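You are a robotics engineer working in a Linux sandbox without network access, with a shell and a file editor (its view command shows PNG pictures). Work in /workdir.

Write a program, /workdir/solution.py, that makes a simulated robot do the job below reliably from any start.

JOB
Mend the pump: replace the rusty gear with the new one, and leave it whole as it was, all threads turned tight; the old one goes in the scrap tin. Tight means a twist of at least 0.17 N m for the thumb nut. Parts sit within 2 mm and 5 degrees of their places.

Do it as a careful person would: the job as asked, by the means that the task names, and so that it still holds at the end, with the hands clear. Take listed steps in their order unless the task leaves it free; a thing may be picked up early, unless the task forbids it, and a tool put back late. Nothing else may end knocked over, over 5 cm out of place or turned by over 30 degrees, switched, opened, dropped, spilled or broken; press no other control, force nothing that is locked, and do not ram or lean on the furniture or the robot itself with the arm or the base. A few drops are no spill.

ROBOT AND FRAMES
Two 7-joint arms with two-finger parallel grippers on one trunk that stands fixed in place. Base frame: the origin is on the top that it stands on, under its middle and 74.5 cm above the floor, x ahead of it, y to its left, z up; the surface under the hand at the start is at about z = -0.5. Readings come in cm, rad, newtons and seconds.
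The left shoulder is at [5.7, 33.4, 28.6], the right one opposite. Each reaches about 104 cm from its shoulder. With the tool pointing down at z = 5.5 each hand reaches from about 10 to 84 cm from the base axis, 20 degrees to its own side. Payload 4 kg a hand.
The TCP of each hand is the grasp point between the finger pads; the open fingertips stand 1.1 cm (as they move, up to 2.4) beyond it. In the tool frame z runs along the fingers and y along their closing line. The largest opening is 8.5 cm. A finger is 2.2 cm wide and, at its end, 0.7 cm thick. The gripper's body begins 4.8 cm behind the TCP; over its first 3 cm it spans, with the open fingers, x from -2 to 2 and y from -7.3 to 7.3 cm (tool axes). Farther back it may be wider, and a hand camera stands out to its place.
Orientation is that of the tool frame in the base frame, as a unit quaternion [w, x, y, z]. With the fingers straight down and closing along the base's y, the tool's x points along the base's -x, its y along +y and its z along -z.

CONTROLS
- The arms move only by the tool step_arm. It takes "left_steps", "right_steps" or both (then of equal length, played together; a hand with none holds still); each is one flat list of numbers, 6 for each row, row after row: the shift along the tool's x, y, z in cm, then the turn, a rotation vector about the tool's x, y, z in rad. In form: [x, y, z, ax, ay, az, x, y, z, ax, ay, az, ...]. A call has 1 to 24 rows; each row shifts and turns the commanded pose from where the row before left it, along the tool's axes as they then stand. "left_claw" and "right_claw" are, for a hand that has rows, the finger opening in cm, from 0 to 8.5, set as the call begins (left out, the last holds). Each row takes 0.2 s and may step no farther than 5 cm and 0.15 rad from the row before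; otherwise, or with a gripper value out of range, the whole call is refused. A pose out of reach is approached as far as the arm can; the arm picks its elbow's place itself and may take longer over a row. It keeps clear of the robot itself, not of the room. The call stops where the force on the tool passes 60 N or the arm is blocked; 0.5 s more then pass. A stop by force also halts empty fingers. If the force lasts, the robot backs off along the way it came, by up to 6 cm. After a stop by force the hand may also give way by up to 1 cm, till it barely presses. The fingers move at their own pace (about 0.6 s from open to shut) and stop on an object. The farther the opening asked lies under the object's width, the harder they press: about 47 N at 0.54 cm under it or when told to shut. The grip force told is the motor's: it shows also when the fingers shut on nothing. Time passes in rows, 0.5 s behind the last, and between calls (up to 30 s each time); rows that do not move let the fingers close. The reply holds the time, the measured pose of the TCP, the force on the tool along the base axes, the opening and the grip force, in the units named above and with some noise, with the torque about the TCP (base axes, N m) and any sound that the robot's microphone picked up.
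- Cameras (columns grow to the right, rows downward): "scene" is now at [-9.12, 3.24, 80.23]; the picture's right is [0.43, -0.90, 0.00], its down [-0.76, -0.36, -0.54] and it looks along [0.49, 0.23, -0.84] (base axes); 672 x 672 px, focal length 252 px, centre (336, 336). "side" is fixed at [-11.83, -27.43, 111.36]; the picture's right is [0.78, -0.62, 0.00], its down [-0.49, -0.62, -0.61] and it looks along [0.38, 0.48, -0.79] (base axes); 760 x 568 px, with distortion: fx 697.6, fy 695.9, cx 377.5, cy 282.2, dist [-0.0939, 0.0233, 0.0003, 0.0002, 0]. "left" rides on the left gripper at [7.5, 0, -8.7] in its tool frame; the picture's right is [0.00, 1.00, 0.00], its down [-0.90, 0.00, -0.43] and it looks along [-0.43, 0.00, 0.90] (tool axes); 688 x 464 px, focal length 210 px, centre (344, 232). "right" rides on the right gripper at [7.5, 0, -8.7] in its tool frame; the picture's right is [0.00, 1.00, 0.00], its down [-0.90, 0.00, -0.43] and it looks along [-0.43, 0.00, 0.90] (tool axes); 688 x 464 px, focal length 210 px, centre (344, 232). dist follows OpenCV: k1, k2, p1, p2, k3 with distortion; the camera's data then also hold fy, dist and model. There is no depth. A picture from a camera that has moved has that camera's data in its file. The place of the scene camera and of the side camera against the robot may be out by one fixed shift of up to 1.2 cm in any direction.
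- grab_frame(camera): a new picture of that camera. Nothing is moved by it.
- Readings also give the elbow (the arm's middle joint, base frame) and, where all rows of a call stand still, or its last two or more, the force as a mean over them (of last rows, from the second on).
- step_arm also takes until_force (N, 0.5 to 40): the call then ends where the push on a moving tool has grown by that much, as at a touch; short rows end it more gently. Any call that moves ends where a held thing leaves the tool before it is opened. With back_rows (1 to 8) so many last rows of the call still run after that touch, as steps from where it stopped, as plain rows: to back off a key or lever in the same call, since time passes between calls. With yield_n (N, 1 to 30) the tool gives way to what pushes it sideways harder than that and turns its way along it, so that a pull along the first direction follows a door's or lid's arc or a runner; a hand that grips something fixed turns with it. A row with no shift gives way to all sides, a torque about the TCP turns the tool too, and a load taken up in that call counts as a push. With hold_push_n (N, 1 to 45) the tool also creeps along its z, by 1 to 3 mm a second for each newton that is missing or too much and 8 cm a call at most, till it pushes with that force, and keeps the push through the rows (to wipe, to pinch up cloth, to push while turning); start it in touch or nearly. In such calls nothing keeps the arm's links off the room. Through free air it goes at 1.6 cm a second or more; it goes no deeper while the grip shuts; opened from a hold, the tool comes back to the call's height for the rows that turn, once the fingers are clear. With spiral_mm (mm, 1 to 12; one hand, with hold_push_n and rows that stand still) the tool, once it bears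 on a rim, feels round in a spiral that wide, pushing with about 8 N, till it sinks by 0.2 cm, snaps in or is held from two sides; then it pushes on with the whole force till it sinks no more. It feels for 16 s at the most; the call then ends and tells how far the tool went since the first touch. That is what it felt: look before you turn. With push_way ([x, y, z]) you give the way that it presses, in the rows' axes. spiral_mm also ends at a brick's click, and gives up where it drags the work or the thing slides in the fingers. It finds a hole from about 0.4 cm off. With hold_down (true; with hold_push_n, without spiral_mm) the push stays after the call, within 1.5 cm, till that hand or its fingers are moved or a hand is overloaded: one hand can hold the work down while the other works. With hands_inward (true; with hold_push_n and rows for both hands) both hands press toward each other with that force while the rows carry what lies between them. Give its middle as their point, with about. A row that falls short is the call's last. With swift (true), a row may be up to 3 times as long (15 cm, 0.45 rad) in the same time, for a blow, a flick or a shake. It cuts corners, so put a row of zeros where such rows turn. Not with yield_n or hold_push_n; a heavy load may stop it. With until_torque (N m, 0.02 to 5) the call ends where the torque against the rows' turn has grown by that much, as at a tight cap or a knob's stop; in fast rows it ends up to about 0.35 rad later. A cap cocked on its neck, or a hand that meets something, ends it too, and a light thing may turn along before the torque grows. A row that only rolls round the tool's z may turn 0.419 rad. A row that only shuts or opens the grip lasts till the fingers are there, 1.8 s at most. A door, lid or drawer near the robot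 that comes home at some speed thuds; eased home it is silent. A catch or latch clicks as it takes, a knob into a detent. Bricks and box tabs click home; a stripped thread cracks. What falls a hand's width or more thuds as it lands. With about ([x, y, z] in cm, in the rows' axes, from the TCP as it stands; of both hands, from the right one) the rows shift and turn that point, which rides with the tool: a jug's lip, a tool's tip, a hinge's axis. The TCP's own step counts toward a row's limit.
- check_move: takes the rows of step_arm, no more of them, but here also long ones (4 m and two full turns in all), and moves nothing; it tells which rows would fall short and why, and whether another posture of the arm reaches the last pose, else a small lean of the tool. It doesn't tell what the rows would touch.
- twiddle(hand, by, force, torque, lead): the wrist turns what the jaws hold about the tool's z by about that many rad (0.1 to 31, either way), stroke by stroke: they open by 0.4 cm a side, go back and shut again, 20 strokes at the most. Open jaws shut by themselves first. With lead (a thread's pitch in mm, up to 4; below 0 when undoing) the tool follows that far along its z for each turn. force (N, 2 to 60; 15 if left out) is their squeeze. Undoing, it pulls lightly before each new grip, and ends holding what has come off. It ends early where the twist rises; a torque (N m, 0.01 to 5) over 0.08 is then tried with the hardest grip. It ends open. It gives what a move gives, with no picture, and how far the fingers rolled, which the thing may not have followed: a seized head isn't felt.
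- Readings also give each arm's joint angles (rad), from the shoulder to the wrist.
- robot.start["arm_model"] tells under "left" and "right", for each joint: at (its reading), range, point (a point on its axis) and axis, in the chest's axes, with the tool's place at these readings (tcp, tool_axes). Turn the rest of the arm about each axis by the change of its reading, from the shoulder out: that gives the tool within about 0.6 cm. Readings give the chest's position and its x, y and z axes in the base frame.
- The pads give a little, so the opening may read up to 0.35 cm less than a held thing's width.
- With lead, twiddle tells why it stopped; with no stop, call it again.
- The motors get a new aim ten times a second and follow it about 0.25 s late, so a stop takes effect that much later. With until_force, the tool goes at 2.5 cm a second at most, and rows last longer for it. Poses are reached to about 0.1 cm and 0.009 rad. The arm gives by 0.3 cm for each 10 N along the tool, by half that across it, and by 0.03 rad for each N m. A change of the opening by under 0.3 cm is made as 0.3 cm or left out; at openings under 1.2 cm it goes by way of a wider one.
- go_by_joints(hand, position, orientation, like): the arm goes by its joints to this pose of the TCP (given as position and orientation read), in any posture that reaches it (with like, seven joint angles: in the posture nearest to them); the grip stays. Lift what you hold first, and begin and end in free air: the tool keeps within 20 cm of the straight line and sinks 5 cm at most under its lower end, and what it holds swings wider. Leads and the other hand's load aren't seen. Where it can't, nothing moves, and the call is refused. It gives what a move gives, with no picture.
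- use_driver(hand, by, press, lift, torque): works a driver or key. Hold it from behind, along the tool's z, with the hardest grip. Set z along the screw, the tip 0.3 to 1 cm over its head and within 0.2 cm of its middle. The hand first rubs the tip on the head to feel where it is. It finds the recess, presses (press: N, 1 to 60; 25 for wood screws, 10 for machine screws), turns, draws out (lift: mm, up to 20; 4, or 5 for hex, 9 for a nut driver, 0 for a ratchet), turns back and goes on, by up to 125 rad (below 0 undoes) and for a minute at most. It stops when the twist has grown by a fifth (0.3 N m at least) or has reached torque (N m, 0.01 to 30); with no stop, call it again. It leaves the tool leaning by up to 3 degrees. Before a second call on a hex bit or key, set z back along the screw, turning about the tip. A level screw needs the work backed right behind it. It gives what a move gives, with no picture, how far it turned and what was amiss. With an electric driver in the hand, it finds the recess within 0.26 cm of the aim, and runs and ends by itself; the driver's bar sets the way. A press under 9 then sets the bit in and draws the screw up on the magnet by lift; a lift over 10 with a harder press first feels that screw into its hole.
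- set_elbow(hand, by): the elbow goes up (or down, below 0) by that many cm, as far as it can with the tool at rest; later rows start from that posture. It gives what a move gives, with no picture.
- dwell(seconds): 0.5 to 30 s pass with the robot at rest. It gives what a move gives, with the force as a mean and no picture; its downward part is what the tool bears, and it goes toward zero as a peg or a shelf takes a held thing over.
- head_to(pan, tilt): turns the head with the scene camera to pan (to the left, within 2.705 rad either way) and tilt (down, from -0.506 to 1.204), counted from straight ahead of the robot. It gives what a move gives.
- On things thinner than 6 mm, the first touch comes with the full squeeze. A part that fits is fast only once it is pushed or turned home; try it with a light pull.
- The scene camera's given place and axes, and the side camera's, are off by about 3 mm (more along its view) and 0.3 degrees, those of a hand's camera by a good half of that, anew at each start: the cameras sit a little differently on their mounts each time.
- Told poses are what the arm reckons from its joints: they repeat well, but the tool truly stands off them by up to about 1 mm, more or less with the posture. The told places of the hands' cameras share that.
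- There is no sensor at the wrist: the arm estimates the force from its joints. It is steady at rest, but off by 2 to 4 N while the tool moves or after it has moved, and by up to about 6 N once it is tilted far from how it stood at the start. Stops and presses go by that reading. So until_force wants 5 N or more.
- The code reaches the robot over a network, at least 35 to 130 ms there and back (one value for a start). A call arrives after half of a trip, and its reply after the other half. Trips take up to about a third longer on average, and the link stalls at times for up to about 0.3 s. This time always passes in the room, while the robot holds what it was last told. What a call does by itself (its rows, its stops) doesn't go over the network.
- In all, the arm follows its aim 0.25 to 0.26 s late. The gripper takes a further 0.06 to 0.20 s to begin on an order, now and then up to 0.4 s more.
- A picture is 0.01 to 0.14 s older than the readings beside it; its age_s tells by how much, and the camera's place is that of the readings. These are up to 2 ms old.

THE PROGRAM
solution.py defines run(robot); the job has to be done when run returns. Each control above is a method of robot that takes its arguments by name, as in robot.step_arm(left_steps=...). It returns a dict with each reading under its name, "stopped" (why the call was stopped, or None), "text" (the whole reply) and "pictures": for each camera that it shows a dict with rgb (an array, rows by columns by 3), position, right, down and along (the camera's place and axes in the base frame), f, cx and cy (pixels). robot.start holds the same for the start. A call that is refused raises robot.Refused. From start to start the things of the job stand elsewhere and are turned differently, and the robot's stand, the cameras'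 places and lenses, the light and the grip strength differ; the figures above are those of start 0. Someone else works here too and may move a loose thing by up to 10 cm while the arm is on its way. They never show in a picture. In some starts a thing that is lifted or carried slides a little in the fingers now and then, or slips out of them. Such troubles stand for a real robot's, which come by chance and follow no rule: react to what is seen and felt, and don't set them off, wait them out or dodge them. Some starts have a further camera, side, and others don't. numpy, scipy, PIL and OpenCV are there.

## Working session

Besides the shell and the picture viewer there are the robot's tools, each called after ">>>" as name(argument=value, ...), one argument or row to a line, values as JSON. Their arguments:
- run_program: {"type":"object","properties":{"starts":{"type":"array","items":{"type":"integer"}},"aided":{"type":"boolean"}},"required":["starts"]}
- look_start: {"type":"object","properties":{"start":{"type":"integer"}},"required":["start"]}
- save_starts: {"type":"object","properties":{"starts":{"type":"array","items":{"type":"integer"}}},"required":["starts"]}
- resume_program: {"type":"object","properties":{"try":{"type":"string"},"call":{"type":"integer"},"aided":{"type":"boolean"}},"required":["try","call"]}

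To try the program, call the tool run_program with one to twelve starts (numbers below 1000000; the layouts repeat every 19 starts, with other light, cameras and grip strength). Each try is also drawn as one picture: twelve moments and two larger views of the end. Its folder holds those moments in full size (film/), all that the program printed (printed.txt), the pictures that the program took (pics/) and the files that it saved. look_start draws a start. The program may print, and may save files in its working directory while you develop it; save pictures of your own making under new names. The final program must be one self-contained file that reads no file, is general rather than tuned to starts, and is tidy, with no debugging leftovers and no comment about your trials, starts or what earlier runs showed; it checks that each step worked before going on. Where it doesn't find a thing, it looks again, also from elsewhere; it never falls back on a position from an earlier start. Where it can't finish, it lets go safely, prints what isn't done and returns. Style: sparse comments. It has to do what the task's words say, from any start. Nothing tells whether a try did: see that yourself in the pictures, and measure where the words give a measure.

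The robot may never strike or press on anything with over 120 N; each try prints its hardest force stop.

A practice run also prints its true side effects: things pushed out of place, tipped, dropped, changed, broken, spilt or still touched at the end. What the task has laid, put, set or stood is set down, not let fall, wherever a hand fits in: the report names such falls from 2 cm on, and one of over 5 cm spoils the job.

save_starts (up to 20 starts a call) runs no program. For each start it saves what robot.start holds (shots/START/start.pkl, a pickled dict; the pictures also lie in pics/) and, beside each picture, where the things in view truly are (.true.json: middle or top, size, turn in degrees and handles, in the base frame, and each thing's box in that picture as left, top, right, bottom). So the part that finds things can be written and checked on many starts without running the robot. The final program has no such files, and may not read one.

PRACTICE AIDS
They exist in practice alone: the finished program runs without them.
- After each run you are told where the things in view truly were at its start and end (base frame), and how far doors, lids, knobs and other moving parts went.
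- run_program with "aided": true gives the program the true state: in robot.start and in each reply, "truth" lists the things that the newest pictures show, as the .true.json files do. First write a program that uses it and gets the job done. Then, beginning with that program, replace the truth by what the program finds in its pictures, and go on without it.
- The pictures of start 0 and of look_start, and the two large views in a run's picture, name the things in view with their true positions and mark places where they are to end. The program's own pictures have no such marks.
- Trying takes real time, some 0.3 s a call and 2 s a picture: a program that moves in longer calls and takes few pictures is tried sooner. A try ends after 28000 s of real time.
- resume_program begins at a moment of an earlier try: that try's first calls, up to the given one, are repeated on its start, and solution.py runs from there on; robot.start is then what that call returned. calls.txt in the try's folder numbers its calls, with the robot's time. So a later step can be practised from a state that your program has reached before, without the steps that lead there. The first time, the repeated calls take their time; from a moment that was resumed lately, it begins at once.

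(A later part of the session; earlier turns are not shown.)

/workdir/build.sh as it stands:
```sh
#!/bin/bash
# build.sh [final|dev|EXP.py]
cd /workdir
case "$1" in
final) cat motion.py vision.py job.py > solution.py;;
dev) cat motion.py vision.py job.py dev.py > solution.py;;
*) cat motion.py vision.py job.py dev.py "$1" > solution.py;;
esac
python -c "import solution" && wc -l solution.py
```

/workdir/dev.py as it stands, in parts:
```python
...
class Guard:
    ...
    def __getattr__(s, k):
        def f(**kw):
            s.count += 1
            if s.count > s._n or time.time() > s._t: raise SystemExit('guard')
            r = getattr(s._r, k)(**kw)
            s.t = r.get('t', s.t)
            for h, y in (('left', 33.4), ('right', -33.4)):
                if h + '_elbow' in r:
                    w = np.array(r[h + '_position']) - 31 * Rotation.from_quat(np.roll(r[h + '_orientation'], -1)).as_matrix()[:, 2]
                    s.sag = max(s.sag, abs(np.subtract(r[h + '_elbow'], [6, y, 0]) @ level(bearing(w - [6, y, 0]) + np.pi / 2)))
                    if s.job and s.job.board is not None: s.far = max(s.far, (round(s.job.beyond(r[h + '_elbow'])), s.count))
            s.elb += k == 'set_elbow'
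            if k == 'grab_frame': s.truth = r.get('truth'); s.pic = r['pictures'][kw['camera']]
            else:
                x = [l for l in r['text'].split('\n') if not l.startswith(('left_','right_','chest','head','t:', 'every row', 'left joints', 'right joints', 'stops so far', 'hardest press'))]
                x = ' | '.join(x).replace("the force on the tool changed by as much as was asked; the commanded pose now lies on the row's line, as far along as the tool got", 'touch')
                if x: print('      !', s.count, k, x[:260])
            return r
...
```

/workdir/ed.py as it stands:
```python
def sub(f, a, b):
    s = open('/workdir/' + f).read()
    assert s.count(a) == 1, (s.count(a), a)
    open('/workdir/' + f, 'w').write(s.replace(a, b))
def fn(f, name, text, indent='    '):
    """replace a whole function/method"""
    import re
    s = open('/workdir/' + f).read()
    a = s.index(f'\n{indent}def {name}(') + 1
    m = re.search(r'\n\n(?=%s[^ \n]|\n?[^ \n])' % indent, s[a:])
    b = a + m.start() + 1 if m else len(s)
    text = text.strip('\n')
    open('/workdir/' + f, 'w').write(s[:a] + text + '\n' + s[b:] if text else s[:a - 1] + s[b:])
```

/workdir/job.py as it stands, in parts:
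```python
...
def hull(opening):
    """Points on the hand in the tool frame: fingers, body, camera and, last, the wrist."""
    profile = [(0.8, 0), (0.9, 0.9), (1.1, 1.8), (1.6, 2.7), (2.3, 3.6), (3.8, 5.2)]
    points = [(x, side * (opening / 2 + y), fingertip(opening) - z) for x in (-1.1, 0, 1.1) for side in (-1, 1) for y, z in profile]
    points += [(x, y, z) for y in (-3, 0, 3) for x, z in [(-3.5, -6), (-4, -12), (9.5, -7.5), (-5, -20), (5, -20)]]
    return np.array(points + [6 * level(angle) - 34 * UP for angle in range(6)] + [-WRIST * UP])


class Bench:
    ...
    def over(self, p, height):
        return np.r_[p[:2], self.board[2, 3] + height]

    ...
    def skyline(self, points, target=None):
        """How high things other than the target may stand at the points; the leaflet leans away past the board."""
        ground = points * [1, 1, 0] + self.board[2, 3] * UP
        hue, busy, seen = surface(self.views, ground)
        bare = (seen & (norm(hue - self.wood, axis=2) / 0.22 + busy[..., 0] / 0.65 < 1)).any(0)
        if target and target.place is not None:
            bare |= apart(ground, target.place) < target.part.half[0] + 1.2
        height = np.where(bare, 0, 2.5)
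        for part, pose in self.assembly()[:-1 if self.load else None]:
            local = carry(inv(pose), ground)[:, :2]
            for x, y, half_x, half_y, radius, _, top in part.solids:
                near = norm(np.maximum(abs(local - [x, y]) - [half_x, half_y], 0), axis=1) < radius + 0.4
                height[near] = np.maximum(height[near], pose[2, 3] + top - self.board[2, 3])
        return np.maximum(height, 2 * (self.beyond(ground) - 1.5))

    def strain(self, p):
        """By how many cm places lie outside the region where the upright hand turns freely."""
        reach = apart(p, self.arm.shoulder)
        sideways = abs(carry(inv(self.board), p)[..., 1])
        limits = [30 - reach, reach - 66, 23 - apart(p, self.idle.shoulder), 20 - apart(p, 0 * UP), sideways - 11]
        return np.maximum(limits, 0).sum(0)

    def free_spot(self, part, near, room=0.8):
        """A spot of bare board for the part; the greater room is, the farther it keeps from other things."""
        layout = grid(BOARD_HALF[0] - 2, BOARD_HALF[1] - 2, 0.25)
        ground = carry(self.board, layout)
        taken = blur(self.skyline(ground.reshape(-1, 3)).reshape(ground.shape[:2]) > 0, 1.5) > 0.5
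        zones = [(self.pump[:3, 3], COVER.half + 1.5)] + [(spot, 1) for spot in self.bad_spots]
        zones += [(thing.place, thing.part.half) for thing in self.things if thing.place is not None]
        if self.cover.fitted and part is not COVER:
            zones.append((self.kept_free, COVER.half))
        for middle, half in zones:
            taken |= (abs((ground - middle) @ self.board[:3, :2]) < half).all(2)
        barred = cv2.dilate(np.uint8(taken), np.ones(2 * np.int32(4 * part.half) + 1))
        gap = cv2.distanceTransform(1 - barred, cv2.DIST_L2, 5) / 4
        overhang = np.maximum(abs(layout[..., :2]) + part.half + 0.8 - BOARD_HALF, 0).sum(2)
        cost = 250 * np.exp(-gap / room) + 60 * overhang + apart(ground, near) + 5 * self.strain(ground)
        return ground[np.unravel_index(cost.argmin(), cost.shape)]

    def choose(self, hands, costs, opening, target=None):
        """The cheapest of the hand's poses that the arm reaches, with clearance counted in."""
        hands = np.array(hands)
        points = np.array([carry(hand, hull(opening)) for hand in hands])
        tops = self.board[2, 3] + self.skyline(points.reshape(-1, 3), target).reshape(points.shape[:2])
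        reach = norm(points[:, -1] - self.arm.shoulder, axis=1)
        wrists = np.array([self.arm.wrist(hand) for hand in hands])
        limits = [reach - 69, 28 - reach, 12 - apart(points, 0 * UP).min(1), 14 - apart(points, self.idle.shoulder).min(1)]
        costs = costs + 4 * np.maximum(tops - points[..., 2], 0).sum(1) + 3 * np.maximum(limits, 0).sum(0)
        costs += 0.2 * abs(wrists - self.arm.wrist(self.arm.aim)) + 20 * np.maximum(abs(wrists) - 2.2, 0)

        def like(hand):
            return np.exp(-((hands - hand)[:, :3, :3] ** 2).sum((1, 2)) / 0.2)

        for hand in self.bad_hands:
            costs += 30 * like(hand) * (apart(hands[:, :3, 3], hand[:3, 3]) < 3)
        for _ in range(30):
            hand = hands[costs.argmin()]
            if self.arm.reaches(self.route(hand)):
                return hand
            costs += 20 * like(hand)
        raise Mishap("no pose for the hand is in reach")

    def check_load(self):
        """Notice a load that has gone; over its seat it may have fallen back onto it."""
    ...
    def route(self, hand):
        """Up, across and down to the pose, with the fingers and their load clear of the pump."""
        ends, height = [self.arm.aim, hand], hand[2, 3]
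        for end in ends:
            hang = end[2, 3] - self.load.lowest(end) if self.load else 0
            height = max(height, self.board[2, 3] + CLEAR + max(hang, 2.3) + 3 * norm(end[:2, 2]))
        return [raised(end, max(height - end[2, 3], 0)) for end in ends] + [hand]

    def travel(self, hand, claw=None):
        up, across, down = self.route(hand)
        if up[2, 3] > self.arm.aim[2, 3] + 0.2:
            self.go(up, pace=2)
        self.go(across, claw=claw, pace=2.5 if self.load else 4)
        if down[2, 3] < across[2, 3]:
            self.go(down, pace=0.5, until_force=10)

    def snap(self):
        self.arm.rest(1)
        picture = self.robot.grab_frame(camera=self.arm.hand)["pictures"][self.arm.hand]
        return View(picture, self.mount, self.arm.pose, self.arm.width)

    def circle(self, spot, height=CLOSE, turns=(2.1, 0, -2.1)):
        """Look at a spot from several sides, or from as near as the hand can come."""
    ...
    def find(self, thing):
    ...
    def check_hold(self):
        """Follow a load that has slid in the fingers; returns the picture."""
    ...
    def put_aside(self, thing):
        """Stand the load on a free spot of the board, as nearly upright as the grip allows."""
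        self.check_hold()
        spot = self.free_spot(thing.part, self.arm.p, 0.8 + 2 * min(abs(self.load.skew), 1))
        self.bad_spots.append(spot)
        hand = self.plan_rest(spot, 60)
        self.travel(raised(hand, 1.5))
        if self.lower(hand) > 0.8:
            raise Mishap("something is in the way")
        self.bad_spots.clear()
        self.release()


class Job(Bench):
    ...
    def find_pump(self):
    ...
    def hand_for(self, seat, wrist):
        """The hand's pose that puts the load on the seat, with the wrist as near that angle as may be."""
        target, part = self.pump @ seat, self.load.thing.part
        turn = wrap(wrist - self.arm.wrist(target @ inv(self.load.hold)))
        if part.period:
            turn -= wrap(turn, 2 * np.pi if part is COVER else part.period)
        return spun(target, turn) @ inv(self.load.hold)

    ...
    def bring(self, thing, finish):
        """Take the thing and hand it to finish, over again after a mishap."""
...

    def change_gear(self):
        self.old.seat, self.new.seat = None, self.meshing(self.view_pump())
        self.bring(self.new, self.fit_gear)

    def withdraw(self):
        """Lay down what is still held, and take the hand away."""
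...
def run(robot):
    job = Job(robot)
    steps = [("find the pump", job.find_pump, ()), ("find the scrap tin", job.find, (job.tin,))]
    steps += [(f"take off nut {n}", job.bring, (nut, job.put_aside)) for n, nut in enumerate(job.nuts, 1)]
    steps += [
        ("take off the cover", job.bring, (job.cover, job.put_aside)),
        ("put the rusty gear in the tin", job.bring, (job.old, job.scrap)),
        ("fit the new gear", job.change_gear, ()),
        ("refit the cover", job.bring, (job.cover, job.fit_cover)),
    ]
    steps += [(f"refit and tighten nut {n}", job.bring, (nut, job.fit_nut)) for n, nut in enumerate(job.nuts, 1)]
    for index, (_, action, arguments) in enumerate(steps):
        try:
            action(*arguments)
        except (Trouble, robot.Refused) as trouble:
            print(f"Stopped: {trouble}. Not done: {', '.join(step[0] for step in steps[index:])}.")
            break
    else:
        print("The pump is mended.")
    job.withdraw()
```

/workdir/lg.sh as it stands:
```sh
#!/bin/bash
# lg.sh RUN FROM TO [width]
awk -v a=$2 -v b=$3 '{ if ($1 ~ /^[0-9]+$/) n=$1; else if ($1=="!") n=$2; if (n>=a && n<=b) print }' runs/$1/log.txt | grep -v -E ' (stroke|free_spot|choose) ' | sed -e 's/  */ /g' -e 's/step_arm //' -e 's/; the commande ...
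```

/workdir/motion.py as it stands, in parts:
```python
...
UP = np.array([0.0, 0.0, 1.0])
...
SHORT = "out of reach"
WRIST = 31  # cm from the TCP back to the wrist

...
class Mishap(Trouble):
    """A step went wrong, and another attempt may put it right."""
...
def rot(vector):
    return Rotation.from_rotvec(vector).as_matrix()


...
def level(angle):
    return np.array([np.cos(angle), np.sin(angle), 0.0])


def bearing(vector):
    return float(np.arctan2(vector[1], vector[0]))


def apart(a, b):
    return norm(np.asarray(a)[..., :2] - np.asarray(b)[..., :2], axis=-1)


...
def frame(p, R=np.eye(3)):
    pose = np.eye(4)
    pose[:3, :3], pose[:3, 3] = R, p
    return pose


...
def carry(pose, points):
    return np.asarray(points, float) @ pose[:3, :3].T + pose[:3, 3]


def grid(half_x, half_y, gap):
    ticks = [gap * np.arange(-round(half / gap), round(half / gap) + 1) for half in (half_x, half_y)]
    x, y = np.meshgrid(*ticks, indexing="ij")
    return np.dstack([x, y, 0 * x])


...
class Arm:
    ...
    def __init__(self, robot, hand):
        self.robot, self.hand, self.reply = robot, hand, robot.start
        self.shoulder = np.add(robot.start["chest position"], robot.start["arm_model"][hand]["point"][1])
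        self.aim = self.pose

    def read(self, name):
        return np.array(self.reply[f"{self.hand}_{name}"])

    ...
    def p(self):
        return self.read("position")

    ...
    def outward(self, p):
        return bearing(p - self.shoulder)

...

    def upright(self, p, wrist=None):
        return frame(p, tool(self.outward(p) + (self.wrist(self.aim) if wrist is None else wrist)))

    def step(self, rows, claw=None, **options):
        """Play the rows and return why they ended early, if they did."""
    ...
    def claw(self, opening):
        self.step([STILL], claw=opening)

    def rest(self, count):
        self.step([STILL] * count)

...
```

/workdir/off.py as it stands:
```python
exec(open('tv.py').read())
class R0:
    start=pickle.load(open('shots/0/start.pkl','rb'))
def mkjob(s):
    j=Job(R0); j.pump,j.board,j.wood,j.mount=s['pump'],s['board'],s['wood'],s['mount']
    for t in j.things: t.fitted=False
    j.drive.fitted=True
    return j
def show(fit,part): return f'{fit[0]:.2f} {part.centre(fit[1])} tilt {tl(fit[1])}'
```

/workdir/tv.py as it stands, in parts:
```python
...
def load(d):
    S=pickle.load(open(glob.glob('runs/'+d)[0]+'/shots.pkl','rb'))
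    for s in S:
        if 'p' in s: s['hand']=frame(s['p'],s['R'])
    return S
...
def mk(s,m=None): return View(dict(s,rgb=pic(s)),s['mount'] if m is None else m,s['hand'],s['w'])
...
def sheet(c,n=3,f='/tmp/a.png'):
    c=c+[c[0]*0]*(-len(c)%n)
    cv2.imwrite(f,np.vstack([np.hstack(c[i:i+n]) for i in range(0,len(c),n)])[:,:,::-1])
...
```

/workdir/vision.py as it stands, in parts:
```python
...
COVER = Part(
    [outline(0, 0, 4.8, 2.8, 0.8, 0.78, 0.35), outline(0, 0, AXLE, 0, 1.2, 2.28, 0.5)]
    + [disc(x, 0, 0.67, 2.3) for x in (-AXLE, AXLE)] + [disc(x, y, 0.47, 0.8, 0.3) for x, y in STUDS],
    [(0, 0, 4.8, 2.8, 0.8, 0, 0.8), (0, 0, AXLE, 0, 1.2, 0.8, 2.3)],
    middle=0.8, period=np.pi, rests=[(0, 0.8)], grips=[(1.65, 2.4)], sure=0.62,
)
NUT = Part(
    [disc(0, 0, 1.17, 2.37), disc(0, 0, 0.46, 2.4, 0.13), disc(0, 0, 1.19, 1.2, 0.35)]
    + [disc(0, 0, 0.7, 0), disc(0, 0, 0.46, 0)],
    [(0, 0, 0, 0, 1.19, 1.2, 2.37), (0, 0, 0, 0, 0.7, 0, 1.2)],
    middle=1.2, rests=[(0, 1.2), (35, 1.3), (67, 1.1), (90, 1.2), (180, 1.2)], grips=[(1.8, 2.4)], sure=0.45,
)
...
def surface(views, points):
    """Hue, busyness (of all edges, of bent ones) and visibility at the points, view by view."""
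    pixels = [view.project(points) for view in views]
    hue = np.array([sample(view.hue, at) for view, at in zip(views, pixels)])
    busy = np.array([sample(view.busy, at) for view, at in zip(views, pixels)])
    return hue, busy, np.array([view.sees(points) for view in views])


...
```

```bash
cd /workdir && grep -E "free_spot|measure_pump" runs/019_start12/log.txt | cut -c1-130; ./lg.sh 019_start12 490 530 150 | grep -v check_move; echo; ./lg.sh 019_start29 515 690 150 | grep -v -E "true|recog"| cut -c1-170; ./lg.sh 019_start29 900 965 230 | grep -v true
```

```text
41 t55 free_spot [P [29.34 23.17  9.11]] -> [32.97  0.15  1.03] 
41 t55 measure_pump  -> None <[29.17 24.36  1.03] yaw -82.3 tilt 0.0>[-0.02 -0.17  0.06 -0.   -0.   -0.  ]
170 t260 free_spot [P [27.26 19.56 13.16] 0.80] -> [26.15 11.34  1.03] 
260 t412 free_spot [P [31.13 29.2  13.23] 0.80] -> [41.08 18.41  1.03] 
350 t562 free_spot [P [26.01 28.52 13.21] 0.80] -> [20.06 15.3   1.03] 
459 t746 free_spot [P [32.41 20.27 13.28] 0.80] -> [20.19  8.76  1.03] 
493 t786 free_spot [P [29.21 24.35 11.57] 0.80] -> [17.84 37.2   1.03] 
612 t926 free_spot [P [29.47 22.55 10.7 ] 1.06] -> [28.35  2.55  1.03] 
491 t786 take_up -> None hold <[0. 0. 3.45] yaw 180.0 tilt 180.0> slid False
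 true [([29.2, 24.4, 5.4], -82.0, 0)]
493 t786 check_hold [] -> V hold <[0. 0. 3.45] yaw 180.0 tilt 180.0> slid False
 ! 501 stopped in row 10 (right hand): touch
501 t795 lower -> 0.09 d [0.01 0.08] z 3.54 F [ 1.7 -1.6 -2.4] Tz 0.14 w 2.42 j [-0.08 0.08 0.28]
504 t798 bring [cover put_aside] -> None 
== [rusty gear scrap]
517 t813 track -> True <[29.22 24.38 1.03] yaw -81.9 tilt 0.0>
517 t813 rise -> 0 
 true [([29.5, 22.6, 3.9], -67.0, 0)]
517 t813 meshing [[V V V]] -> <[1.8 0. 0.5] yaw 15.5 tilt 0.0> 
529 t825 take_up -> None hold <[-0. 0. 5.4] yaw 7.9 tilt 180.0> slid False
 true [([29.5, 22.6, 3.9], -67.0, 0)]

519 t870 take_up -> None hold <[0. 0. 3.45] yaw 0.0 tilt 180.0> slid False
521 t871 check_hold [] -> V hold <[0. 0. 3.45] yaw 0.0 tilt 180.0> slid False
 ! 525 stopped in row 7 (left hand): the held thing left the tool
Once more with the cover: the cover slipped out.
539 t896 find -> <[28.11 11.67 0.83] yaw 29.9 tilt 0.0> 
550 t911 take_up -> None hold <[0. 0. 3.45] yaw 180.0 tilt 180.0> slid False
552 t912 check_hold [] -> V hold <[0. 0. 3.45] yaw 180.0 tilt 180.0> slid False
 ! 557 stopped in row 9 (left hand): touch
557 t921 lower -> 0.20 d [0.04 0.03] z 3.65 F [-1.8 -0.5 -0.2] Tz -0.15 w 2.41 j [ 0.1 -0.12 -1.59]
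560 t924 bring [cover put_aside] -> None 
== [rusty gear scrap]
572 t940 track -> True <[45. 14.28 0.87] yaw -149.3 tilt 0.0>
572 t940 rise -> 0.07 
572 t940 meshing [[V V V]] -> <[1.8 0. 0.5] yaw -14.6 tilt 0.0> 
584 t952 take_up -> None hold <[-0. 0. 5.4] yaw 18.6 tilt 180.0> slid False
597 t968 find -> <[66.12 24.75 0.62] yaw 30.4 tilt 0.0> 
 ! 603 stopped in row 18 (left hand): touch
 ! 604 stopped in row 4 (left hand): touch
604 t979 lower -> 0.28 d [-0.07 0.04] z 5.83 F [-2. -0.1 2. ] Tz 0.04 w 1.16 j [ 0.54 -0.48 -1.67]
607 t982 bring [rusty gear scrap] -> None 
619 t996 track -> True <[45.02 14.3 0.87] yaw -149.3 tilt 0.0>
619 t996 meshing [[V V V]] -> <[1.8 0. 0.5] yaw -15.9 tilt 0.0> 
== [new gear fit_gear]
631 t1010 candidates -> [[39.29 -5.22 2.72] [25.36 2.29 2.72] [28.13 -2.46 2.72]] 
645 t1027 find -> <[38.22 -5.44 1.37] yaw 27.2 tilt 84.5> 
660 t1051 take_up -> None hold <[-2.2 -0. 1.21] yaw -98.1 tilt 75.0> slid False
662 t1052 check_hold [] -> V hold <[-2.2 -0. 1.21] yaw -98.1 tilt 75.0> slid False
 ! 668 stopped in row 9 (left hand): touch
668 t1066 lower -> 0.10 d [0.01 0.03] z 3.37 F [ 0.6 0. -0.2] Tz 0.16 w 4.15 j [-0.57 1.08 0.46]
Once more with the new gear: the new gear needs a fresh grip.
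 ! 684 left hand out of reach, approached as far as the arm can: row 8 (row 8: joint 7 at its end (1 is at the shoulder); short by 0.3 cm and 0.122 ra
687 t1091 candidates -> [[35.66 2.5 2.72] [28.17 -3.02 2.72] [44.69 1.4 2.72]] 
 ! 688 set_elbow left hand out of reach, approached as far as the arm can: row 1
 ! 689 left hand out of reach, approached as far as the arm can: row 1 (row 1: joint 6, 7 at its end (1 is at the shoulder); short by 0.4 cm and 0.122
 ! 902 set_elbow left hand out of reach, approached as far as the arm can: row 1
 ! 903 left hand out of reach, approached as far as the arm can: row 1 (row 1: joint 6, 7 at its end (1 is at the shoulder); short by 0.5 cm and 0.14 rad)
906 t1406 track -> True <[45. 14.21 0.87] yaw -149.2 tilt 0.0>
906 t1406 bring [cover fit_cover] -> None 
== [thumb nut fit_nut]
 ! 907 set_elbow left hand out of reach, approached as far as the arm can: row 1
 ! 908 left hand out of reach, approached as far as the arm can: row 1 (row 1: joint 6, 7 at its end (1 is at the shoulder); short by 1.0 cm and 0.122 rad)
 ! 912 set_elbow left hand out of reach, approached as far as the arm can: row 1
921 t1423 recognise [thumb nut [V V V] [35.89 21.15 2.08] [0]] -> [0.81 <[35.84 21.04 0.85] yaw -0.3 tilt 0.0>] 
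921 t1423 find -> <[35.84 21.04 0.85] yaw -0.3 tilt 0.0> 
935 t1440 take_up -> None hold <[-0. 0. 3.6] yaw -107.5 tilt 180.0> slid False
 ! 940 set_elbow left hand out of reach, approached as far as the arm can: row 1
 ! 941 left hand out of reach, approached as far as the arm can: row 4 (row 4: joint 6, 7 at its end (1 is at the shoulder); short by 0.4 cm and 0.14 rad)
Once more with the thumb nut: out of reach.
 ! 943 left hand out of reach, approached as far as the arm can: row 3 (row 3: joint 6, 7 at its end (1 is at the shoulder); short by 1.2 cm and 0.0 rad)
 ! 950 set_elbow left hand out of reach, approached as far as the arm can: row 1
 ! 951 left hand out of reach, approached as far as the arm can: row 1 (row 1: joint 6, 7 at its end (1 is at the shoulder); short by 0.4 cm and 0.105 rad)
Once more with the thumb nut: out of reach.
 ! 953 left hand out of reach, approached as far as the arm can: row 3 (row 3: joint 6, 7 at its end (1 is at the shoulder); short by 1.1 cm and 0.0 rad)
 ! 960 set_elbow left hand out of reach, approached as far as the arm can: row 1
 ! 961 left hand out of reach, approached as far as the arm can: row 1 (row 1: joint 6, 7 at its end (1 is at the shoulder); short by 0.3 cm and 0.105 rad)
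Once more with the thumb nut: out of reach.
 ! 963 left hand out of reach, approached as far as the arm can: row 3 (row 3: joint 6, 7 at its end (1 is at the shoulder); short by 2.0 cm and 0.0 rad)
```

```bash
cd /workdir && grep -n -E "^ *(94[1-9]|95[0-9]) " runs/019_start29/calls.txt | cut -c1-260; head -3 runs/019_start29/calls.txt | cut -c1-200; python - <<'E'
import pickle,numpy as np
s=pickle.load(open('shots/0/start.pkl','rb'))
for h in ('left','right'):
    m=s['arm_model'][h]
    print(h); 
    for k in m: print(' ',k,np.round(m[k],3).tolist())
E
cat fk.py
```

```text
941:941 1449.6 s step_arm
942:942 1450.8 s step_arm
943:943 1452.0 s step_arm
944:944 1454.8 s step_arm
945:945 1456.4 s set_elbow
946:946 1458.4 s step_arm
947:947 1459.9 s set_elbow
948:948 1462.2 s step_arm
949:949 1463.1 s set_elbow
950:950 1464.0 s step_arm
951:951 1465.2 s step_arm
952:952 1466.4 s step_arm
953:953 1469.2 s step_arm
954:954 1470.9 s set_elbow
955:955 1472.8 s step_arm
956:956 1474.4 s set_elbow
957:957 1476.7 s step_arm
958:958 1477.6 s set_elbow
959:959 1478.5 s step_arm
1 2.2 s step_arm
2 4.5 s step_arm
3 10.1 s go_by_joints
left
  at [-0.636, 0.373, 0.11, 1.402, -0.04, 1.369, -2.396]
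  range [[-3.054, 3.054], [-2.199, 2.199], [-3.054, 3.054], [0.035, 2.531], [-3.054, 3.054], [-2.042, 2.042], [-3.054, 3.054]]
  point [[6.0, 33.0, -12.83], [5.68, 33.43, 0.0], [11.46, 38.49, 19.6], [18.05, 42.57, 39.17], [33.48, 55.96, 34.98], [41.12, 62.99, 32.86], [41.14, 62.99, 16.12]]
  axis [[0.0, 0.0, -1.0], [-0.594, 0.805, 0.0], [0.293, 0.216, 0.931], [-0.672, 0.739, 0.04], [0.72, 0.665, -0.2], [-0.679, 0.734, 0.0], [0.001, 0.001, -1.0]]
exec(open('motion.py').read())
import pickle,glob
np.set_printoptions(precision=2,suppress=True,linewidth=200)
def fk(m,q):
    T=np.eye(4)
    for a,p,ax,qq in zip(m['at'],m['point'],m['axis'],q):
        T=T@frame(p,rot(np.array(ax)*(qq-a)))@frame(-np.array(p))
    return T@frame(m['tcp'],np.array(m['tool_axes']).T)Traceback (most recent call last):
  File "<stdin>", line 6, in <module>
    return _wrapfunc(a, 'round', decimals=decimals, out=out)
    return _wrapit(obj, method, *args, **kwds)
    result = getattr(arr, method)(*args, **kwds)
numpy._core._exceptions._UFuncOutputCastingError: Cannot cast ufunc 'multiply' output from dtype('float64') to dtype('bool') with casting rule 'same_kind'
```

```bash
cd /workdir && cat > fs.py <<'E'
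exec(open('off.py').read())
c=[]
for d in sorted(glob.glob('runs/019*'))+sorted(glob.glob('runs/018_start[24789]')):
    S=load(d[5:]); k=[i for i,s in enumerate(S) if s['load'] and s['load'][0]=='cover'][0]
    V=[s for s in S[:k] if s['by'][-1]=='circle'][-3:]
    j=mkjob(S[k]); j.views=[mk(s) for s in V]
    j.arm,j.idle=sorted((j.arm,j.idle),key=lambda arm: abs(apart(arm.shoulder,j.pump[:3,3])-47))
    g=carry(j.board,grid(36,14,.25)); h=j.skyline(g.reshape(-1,3)).reshape(g.shape[:2]); st=j.strain(g)
    im=np.dstack([(h==0)*200+30]*3).astype(np.uint8); im[...,2]=np.where(st>0,0,im[...,2]); im[...,1]=np.where(st>5,im[...,1]//2,im[...,1])
    im=np.ascontiguousarray(cv2.resize(im.transpose(1,0,2)[::-1],None,fx=1.3,fy=1.3))
    c.append(cv2.copyMakeBorder(cv2.putText(im,d[14:],(3,18),0,.6,(0,0,255),2),2,2,2,2,0))
sheet(c,3)
E
python fs.py
```

```text
(no output)
```

View /tmp/a.png

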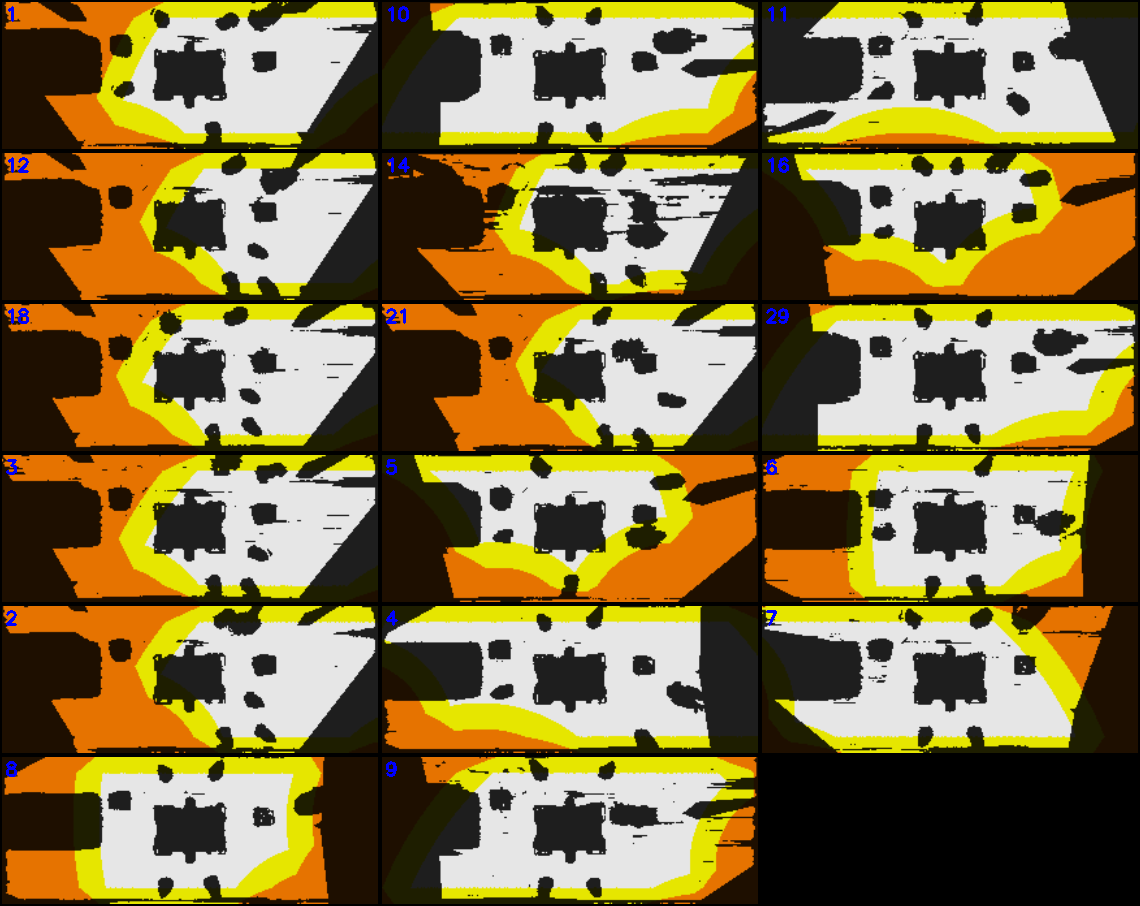

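```bash
cd /workdir && cat > fs2.py <<'E'
exec(open('off.py').read())
c=[]
for d in ['019_start12','019_start14','018_start7','018_start8','018_start9','019_start11']:
    S=load(d); k=[i for i,s in enumerate(S) if s['load'] and s['load'][0]=='cover'][0]
    V=[s for s in S[:k] if s['by'][-1]=='circle'][-3:]
    j=mkjob(S[k]); j.views=[mk(s) for s in V]
    g=carry(j.board,grid(36,14,.25)); hue,busy,seen=surface(j.views,g.reshape(-1,3)); dh=norm(hue-j.wood,axis=2)
    for f in (dh/.22+busy[...,0]/.65, dh/.2+busy[...,1]/.3, dh/.22+busy[...,1]/.45+busy[...,0]/1.8):
        m=np.where(seen,f,3).min(0).reshape(g.shape[:2])
        im=np.dstack([np.clip(255-m*170,0,255)]*3).astype(np.uint8); im[m>1,0]=200
        im=np.ascontiguousarray(cv2.resize(im.transpose(1,0,2)[::-1],None,fx=1.4,fy=1.4))
        c.append(cv2.copyMakeBorder(cv2.putText(im,d[9:],(3,18),0,.6,(0,0,255),2),2,2,2,2,0))
sheet(c,3)
E
python fs2.py
```

```text
(no output)
```

View /tmp/a.png

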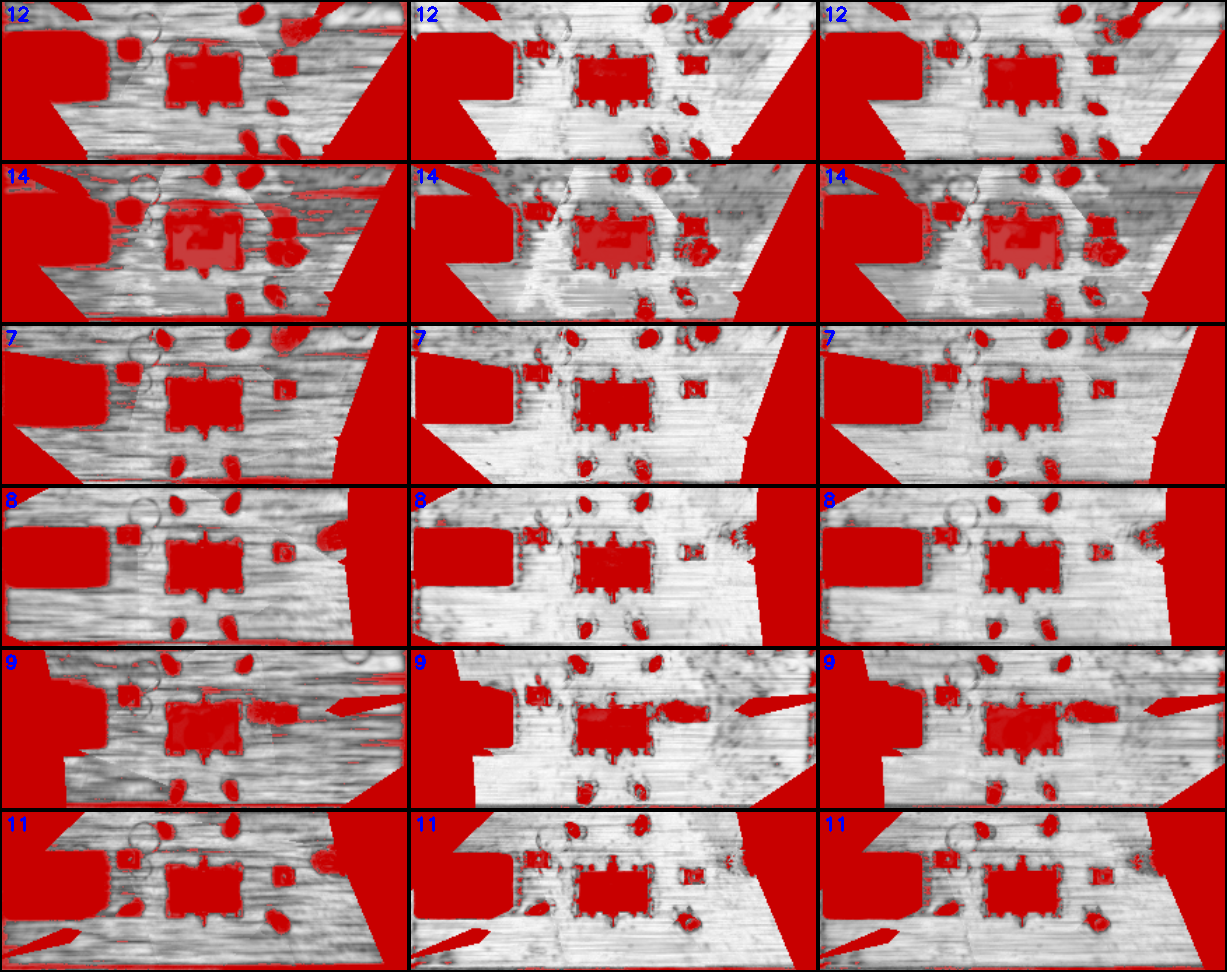

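```bash
cd /workdir && python - <<'E'
from ed import *
sub('motion.py','WRIST = 31  # cm from the TCP back to the wrist','UPPER_ARM, FOREARM, HAND = 42.1, 31.4, 31.0  # lengths in cm')
s=open('motion.py').read().replace('-WRIST * UP','-HAND * UP'); open('motion.py','w').write(s)
sub('job.py','-WRIST * UP','-HAND * UP')
sub('motion.py','''    def upright(self, p, wrist=None):''','''    def bend(self, pose):
        """The sine of the wrist's bend toward the shoulder, elbow on top; past zero the wrist may flip over."""
        ray = carry(pose, -HAND * UP) - self.shoulder
        cosine = (FOREARM ** 2 + ray @ ray - UPPER_ARM ** 2) / (2 * FOREARM * norm(ray))
        pitch = np.arcsin(ray[2] / norm(ray)) - np.arccos(np.clip(cosine, -1, 1))
        return pose[:3, 2] @ (np.sin(pitch) * level(bearing(ray)) - np.cos(pitch) * UP)

    def upright(self, p, wrist=None):''')
fn('motion.py','retract','''
    def strike(self, angles):
        """Go to the posture with these joint angles, if the arm can."""
        pose = frame(self.robot.start["chest position"])
        for angle, at, point, axis in zip(angles, self.model["at"], self.model["point"], self.model["axis"]):
            pose = pose @ frame(point, rot(np.multiply(axis, angle - at))) @ frame(np.negative(point))
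        pose = pose @ frame(self.model["tcp"], np.transpose(self.model["tool_axes"]))
        with contextlib.suppress(self.robot.Refused):
            self.reply = self.robot.go_by_joints(
                hand=self.hand,
                position=pose[:3, 3].tolist(),
                orientation=np.roll(Rotation.from_matrix(pose[:3, :3]).as_quat(), 1).tolist(),
                like=[float(angle) for angle in angles],
            )
            self.aim = self.pose

    def retract(self):
        """Rise, unwind the wrist and go to a plain posture: hand drawn in, elbow on top."""
        self.step([np.r_[max(30 - self.p[2], 0) / 8 * self.aim[2, :3], 0, 0, 0]] * 8)
        turn = -np.sign(self.shoulder[1]) * self.outward(self.p)
        roll, bend, spin = self.read("joint angles")[4:]
        if abs(roll) > 1.5 or bend < 0:
            self.strike([turn, -0.1, 0, 2.3, roll, 0.2 * np.sign(bend), spin / 2])
            self.strike([turn, -0.1, 0, 2.3, 0, 0.2, 0])
        self.strike([turn, 0.1, 0, 1.6, 0, np.pi - 1.7, 0])
''')
sub('motion.py','''        self.shoulder = np.add(robot.start["chest position"], robot.start["arm_model"][hand]["point"][1])''','''        self.model = robot.start["arm_model"][hand]
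        self.shoulder = np.add(robot.start["chest position"], self.model["point"][1])''')
sub('motion.py','def strike(','def adopt(')
s=open('motion.py').read().replace('self.strike(','self.adopt('); open('motion.py','w').write(s)
sub('job.py',"norm(hue - self.wood, axis=2) / 0.22 + busy[..., 0] / 0.65 < 1","norm(hue - self.wood, axis=2) / 0.22 + busy @ [0.75, 2.0] < 1")
fn('job.py','strain','''
    def strain(self, p, margin=0):
        """By how many cm places lie outside the region where the upright hand turns freely."""
        reach = apart(p, self.arm.shoulder)
        limits = np.array([30 - reach, reach - 66, 23 - apart(p, self.idle.shoulder), 20 - apart(p, 0 * UP)])
        return np.maximum(limits + margin, 0).sum(0) + np.maximum(abs(carry(inv(self.board), p)[..., 1]) - 11, 0)
''')
sub('job.py',"""        if self.cover.fitted and part is not COVER:
            zones""","""        if part is not COVER:
            zones""")
sub('job.py',"""        cost = 250 * np.exp(-gap / room) + 60 * overhang + apart(ground, near) + 5 * self.strain(ground)
""","""        cost = 250 * (barred + np.exp(-gap / room)) + 60 * overhang + apart(ground, near)
        cost += 1.5 * self.strain(ground, 7) + 1.5 * self.strain(ground) ** 2
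""")
sub('job.py',"""        costs += 0.2 * abs(wrists""","""        costs += 150 * np.maximum([0.22 - self.arm.bend(hand) for hand in hands], 0)
        costs += 0.2 * abs(wrists""")
sub('job.py',"""        spot = self.free_spot(thing.part, self.arm.p, 0.8 + 2 * min(abs(self.load.skew), 1))
""","""        spot = self.kept_free
        if thing is not self.cover or self.bad_spots:
            spot = self.free_spot(thing.part, self.arm.p, 0.8 + 2 * min(abs(self.load.skew), 1))
""")
sub('job.py',"""    def change_gear(self):""","""    def uncover(self):
        self.circle(self.kept_free)
        self.kept_free = self.free_spot(COVER, self.kept_free)
        self.bring(self.cover, self.put_aside)

    def change_gear(self):""")
sub('job.py','''("take off the cover", job.bring, (job.cover, job.put_aside)),''','''("take off the cover", job.uncover, ()),''')
sub('dev.py',"if x: print('      !', s.count, k, x[:260])","if x: print('      !', s.count, k, x.replace('out of reach, approached as far as the arm can', 'SHORT').replace(' (1 is at the shoulder)', '')[:260])")
E
cat > fs3.py <<'E'
exec(open('off.py').read())
c=[]
for d in sorted(glob.glob('runs/019*'))+sorted(glob.glob('runs/018_start[04789]')+glob.glob('runs/018_start1[37]')):
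    S=load(d[5:]); V=S[1:5]
    j=mkjob(S[6]); j.views=[mk(s,S[6]['mount']) for s in V]
    j.arm,j.idle=sorted((j.arm,j.idle),key=lambda arm: abs(apart(arm.shoulder,j.pump[:3,3])-47))
    g=carry(j.board,grid(36,14,.25)); h=j.skyline(g.reshape(-1,3)).reshape(g.shape[:2]); st=j.strain(g)
    im=np.dstack([(h==0)*200+30]*3).astype(np.uint8); im[...,2]=np.where(st>0,0,im[...,2]); im[...,1]=np.where(st>5,im[...,1]//2,im[...,1])
    j.kept_free=j.free_spot(COVER,j.pump[:3,3]); im[(abs((g-j.kept_free)@j.board[:3,:2])<COVER.half).all(2)]//=np.uint8([9,2,1])
    for n in j.nuts:
        n.place=j.free_spot(NUT,(j.pump@n.seat)[:3,3]); im[apart(g,n.place)<1.2]=(0,200,0)
    im=np.ascontiguousarray(cv2.resize(im.transpose(1,0,2)[::-1],None,fx=1.1,fy=1.1))
    c.append(cv2.copyMakeBorder(cv2.putText(im,d[14:],(3,18),0,.6,(0,255,255),2),2,2,2,2,0))
sheet(c,4)
E
python fs3.py
```

```text
(no output)
```

View /tmp/a.png

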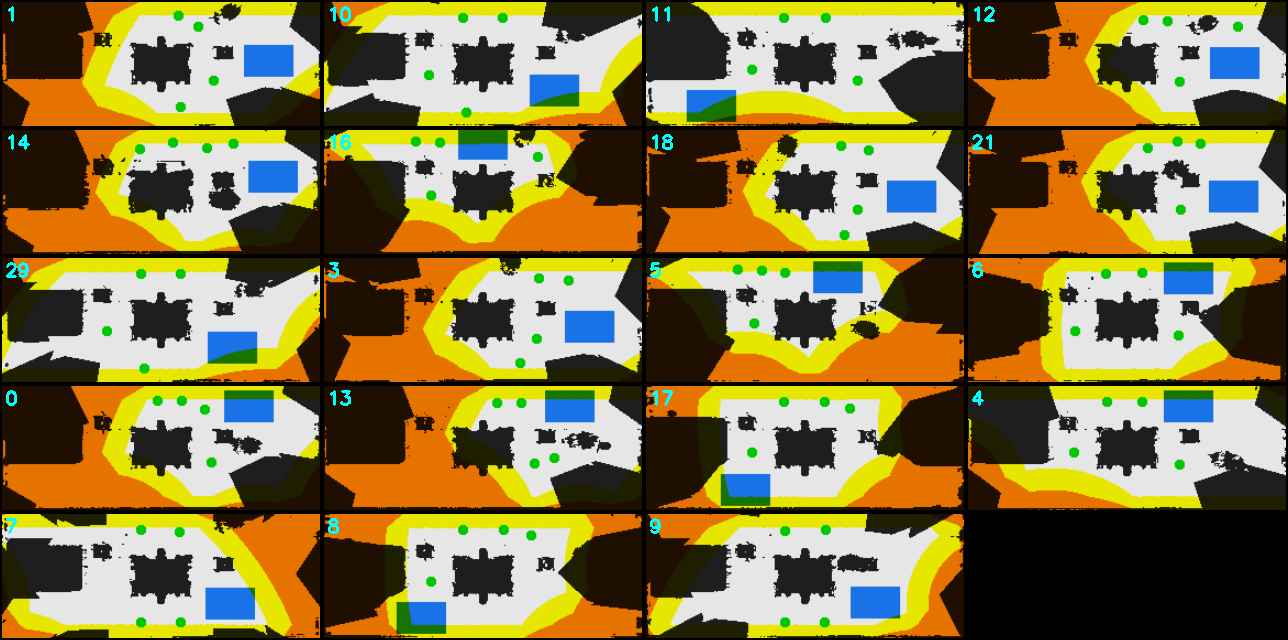

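```bash
cd /workdir && python - <<'E'
from ed import *
sub('job.py',"> 0, 1.5) > 0.5","> 0, 1.5) > 0.33")
E
cat > exp_cov.py <<'E'
def experiment(robot):
    job = Job(robot)
    for a in (job.arm, job.idle):
        a.retract(); q = a.read('joint angles'); print('RESULT plain', q, a.p)
    job.find_pump(); a = job.arm
    a.retract(); q = a.read('joint angles')
    for w in ([0, .2, 0], [2.7, -.2, -2], [2.9, -.8, -2.9]):
        a.adopt([q[0], -.1, 0, 2.3, *w])
    a.adopt([q[0], .3, 0.8, 1.6, 2.4, -1.3, -2.9])
    print('RESULT flipped', a.read('joint angles'), a.p)
    a.retract(); print('RESULT back', a.read('joint angles'), a.p)
    job.find(job.tin)
    rng = np.random.default_rng(int(abs(job.pump[0, 3]) * 100))
    for n in job.nuts: job.bring(n, job.put_aside)
    thing = job.cover
    def upright(thing):
        job.check_hold()
        if abs(job.load.skew) > 0.06 or job.load.slid:
            job.put_aside(thing); raise Mishap('regrip')
        t = [t for t in robot.truth if thing.name in t['name']][0]
        print('RESULT held', carry(inv(job.arm.pose), t['centre']), t['tilt'])
    def drop(k):
        way = job.kept_free - job.pump[:3, 3]
        p = job.over(job.pump[:3, 3] + way / norm(way) * rng.uniform(*[(11, 17), (6, 11), (1, 6), (4, 14)][k]), 5)
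        hand = job.hand_for(thing.seat, 0); hand[:3, 3] = p
        job.travel(job.route(hand)[1])
        job.arm.claw(6); job.arm.claw(0); job.arm.rest(10); job.snap()
        print('RESULT dropped at', carry(inv(job.board), job.arm.p), [(carry(inv(job.board), t['centre']).round(1), t['tilt']) for t in robot.truth if thing.name in t['name']])
        try: job.check_load()
        except Mishap: pass
    try:
        for k in range(5):
            job.bring(thing, upright)
            if k < 4:
                try: drop(k)
                except Mishap as e: print('drop', e)
        job.bring(thing, job.fit_cover)
    except Trouble as e: print('RESULT FAIL', e)
    job.withdraw()
    print('done')
E
./build.sh exp_cov.py
```

```text
1423 solution.py
```

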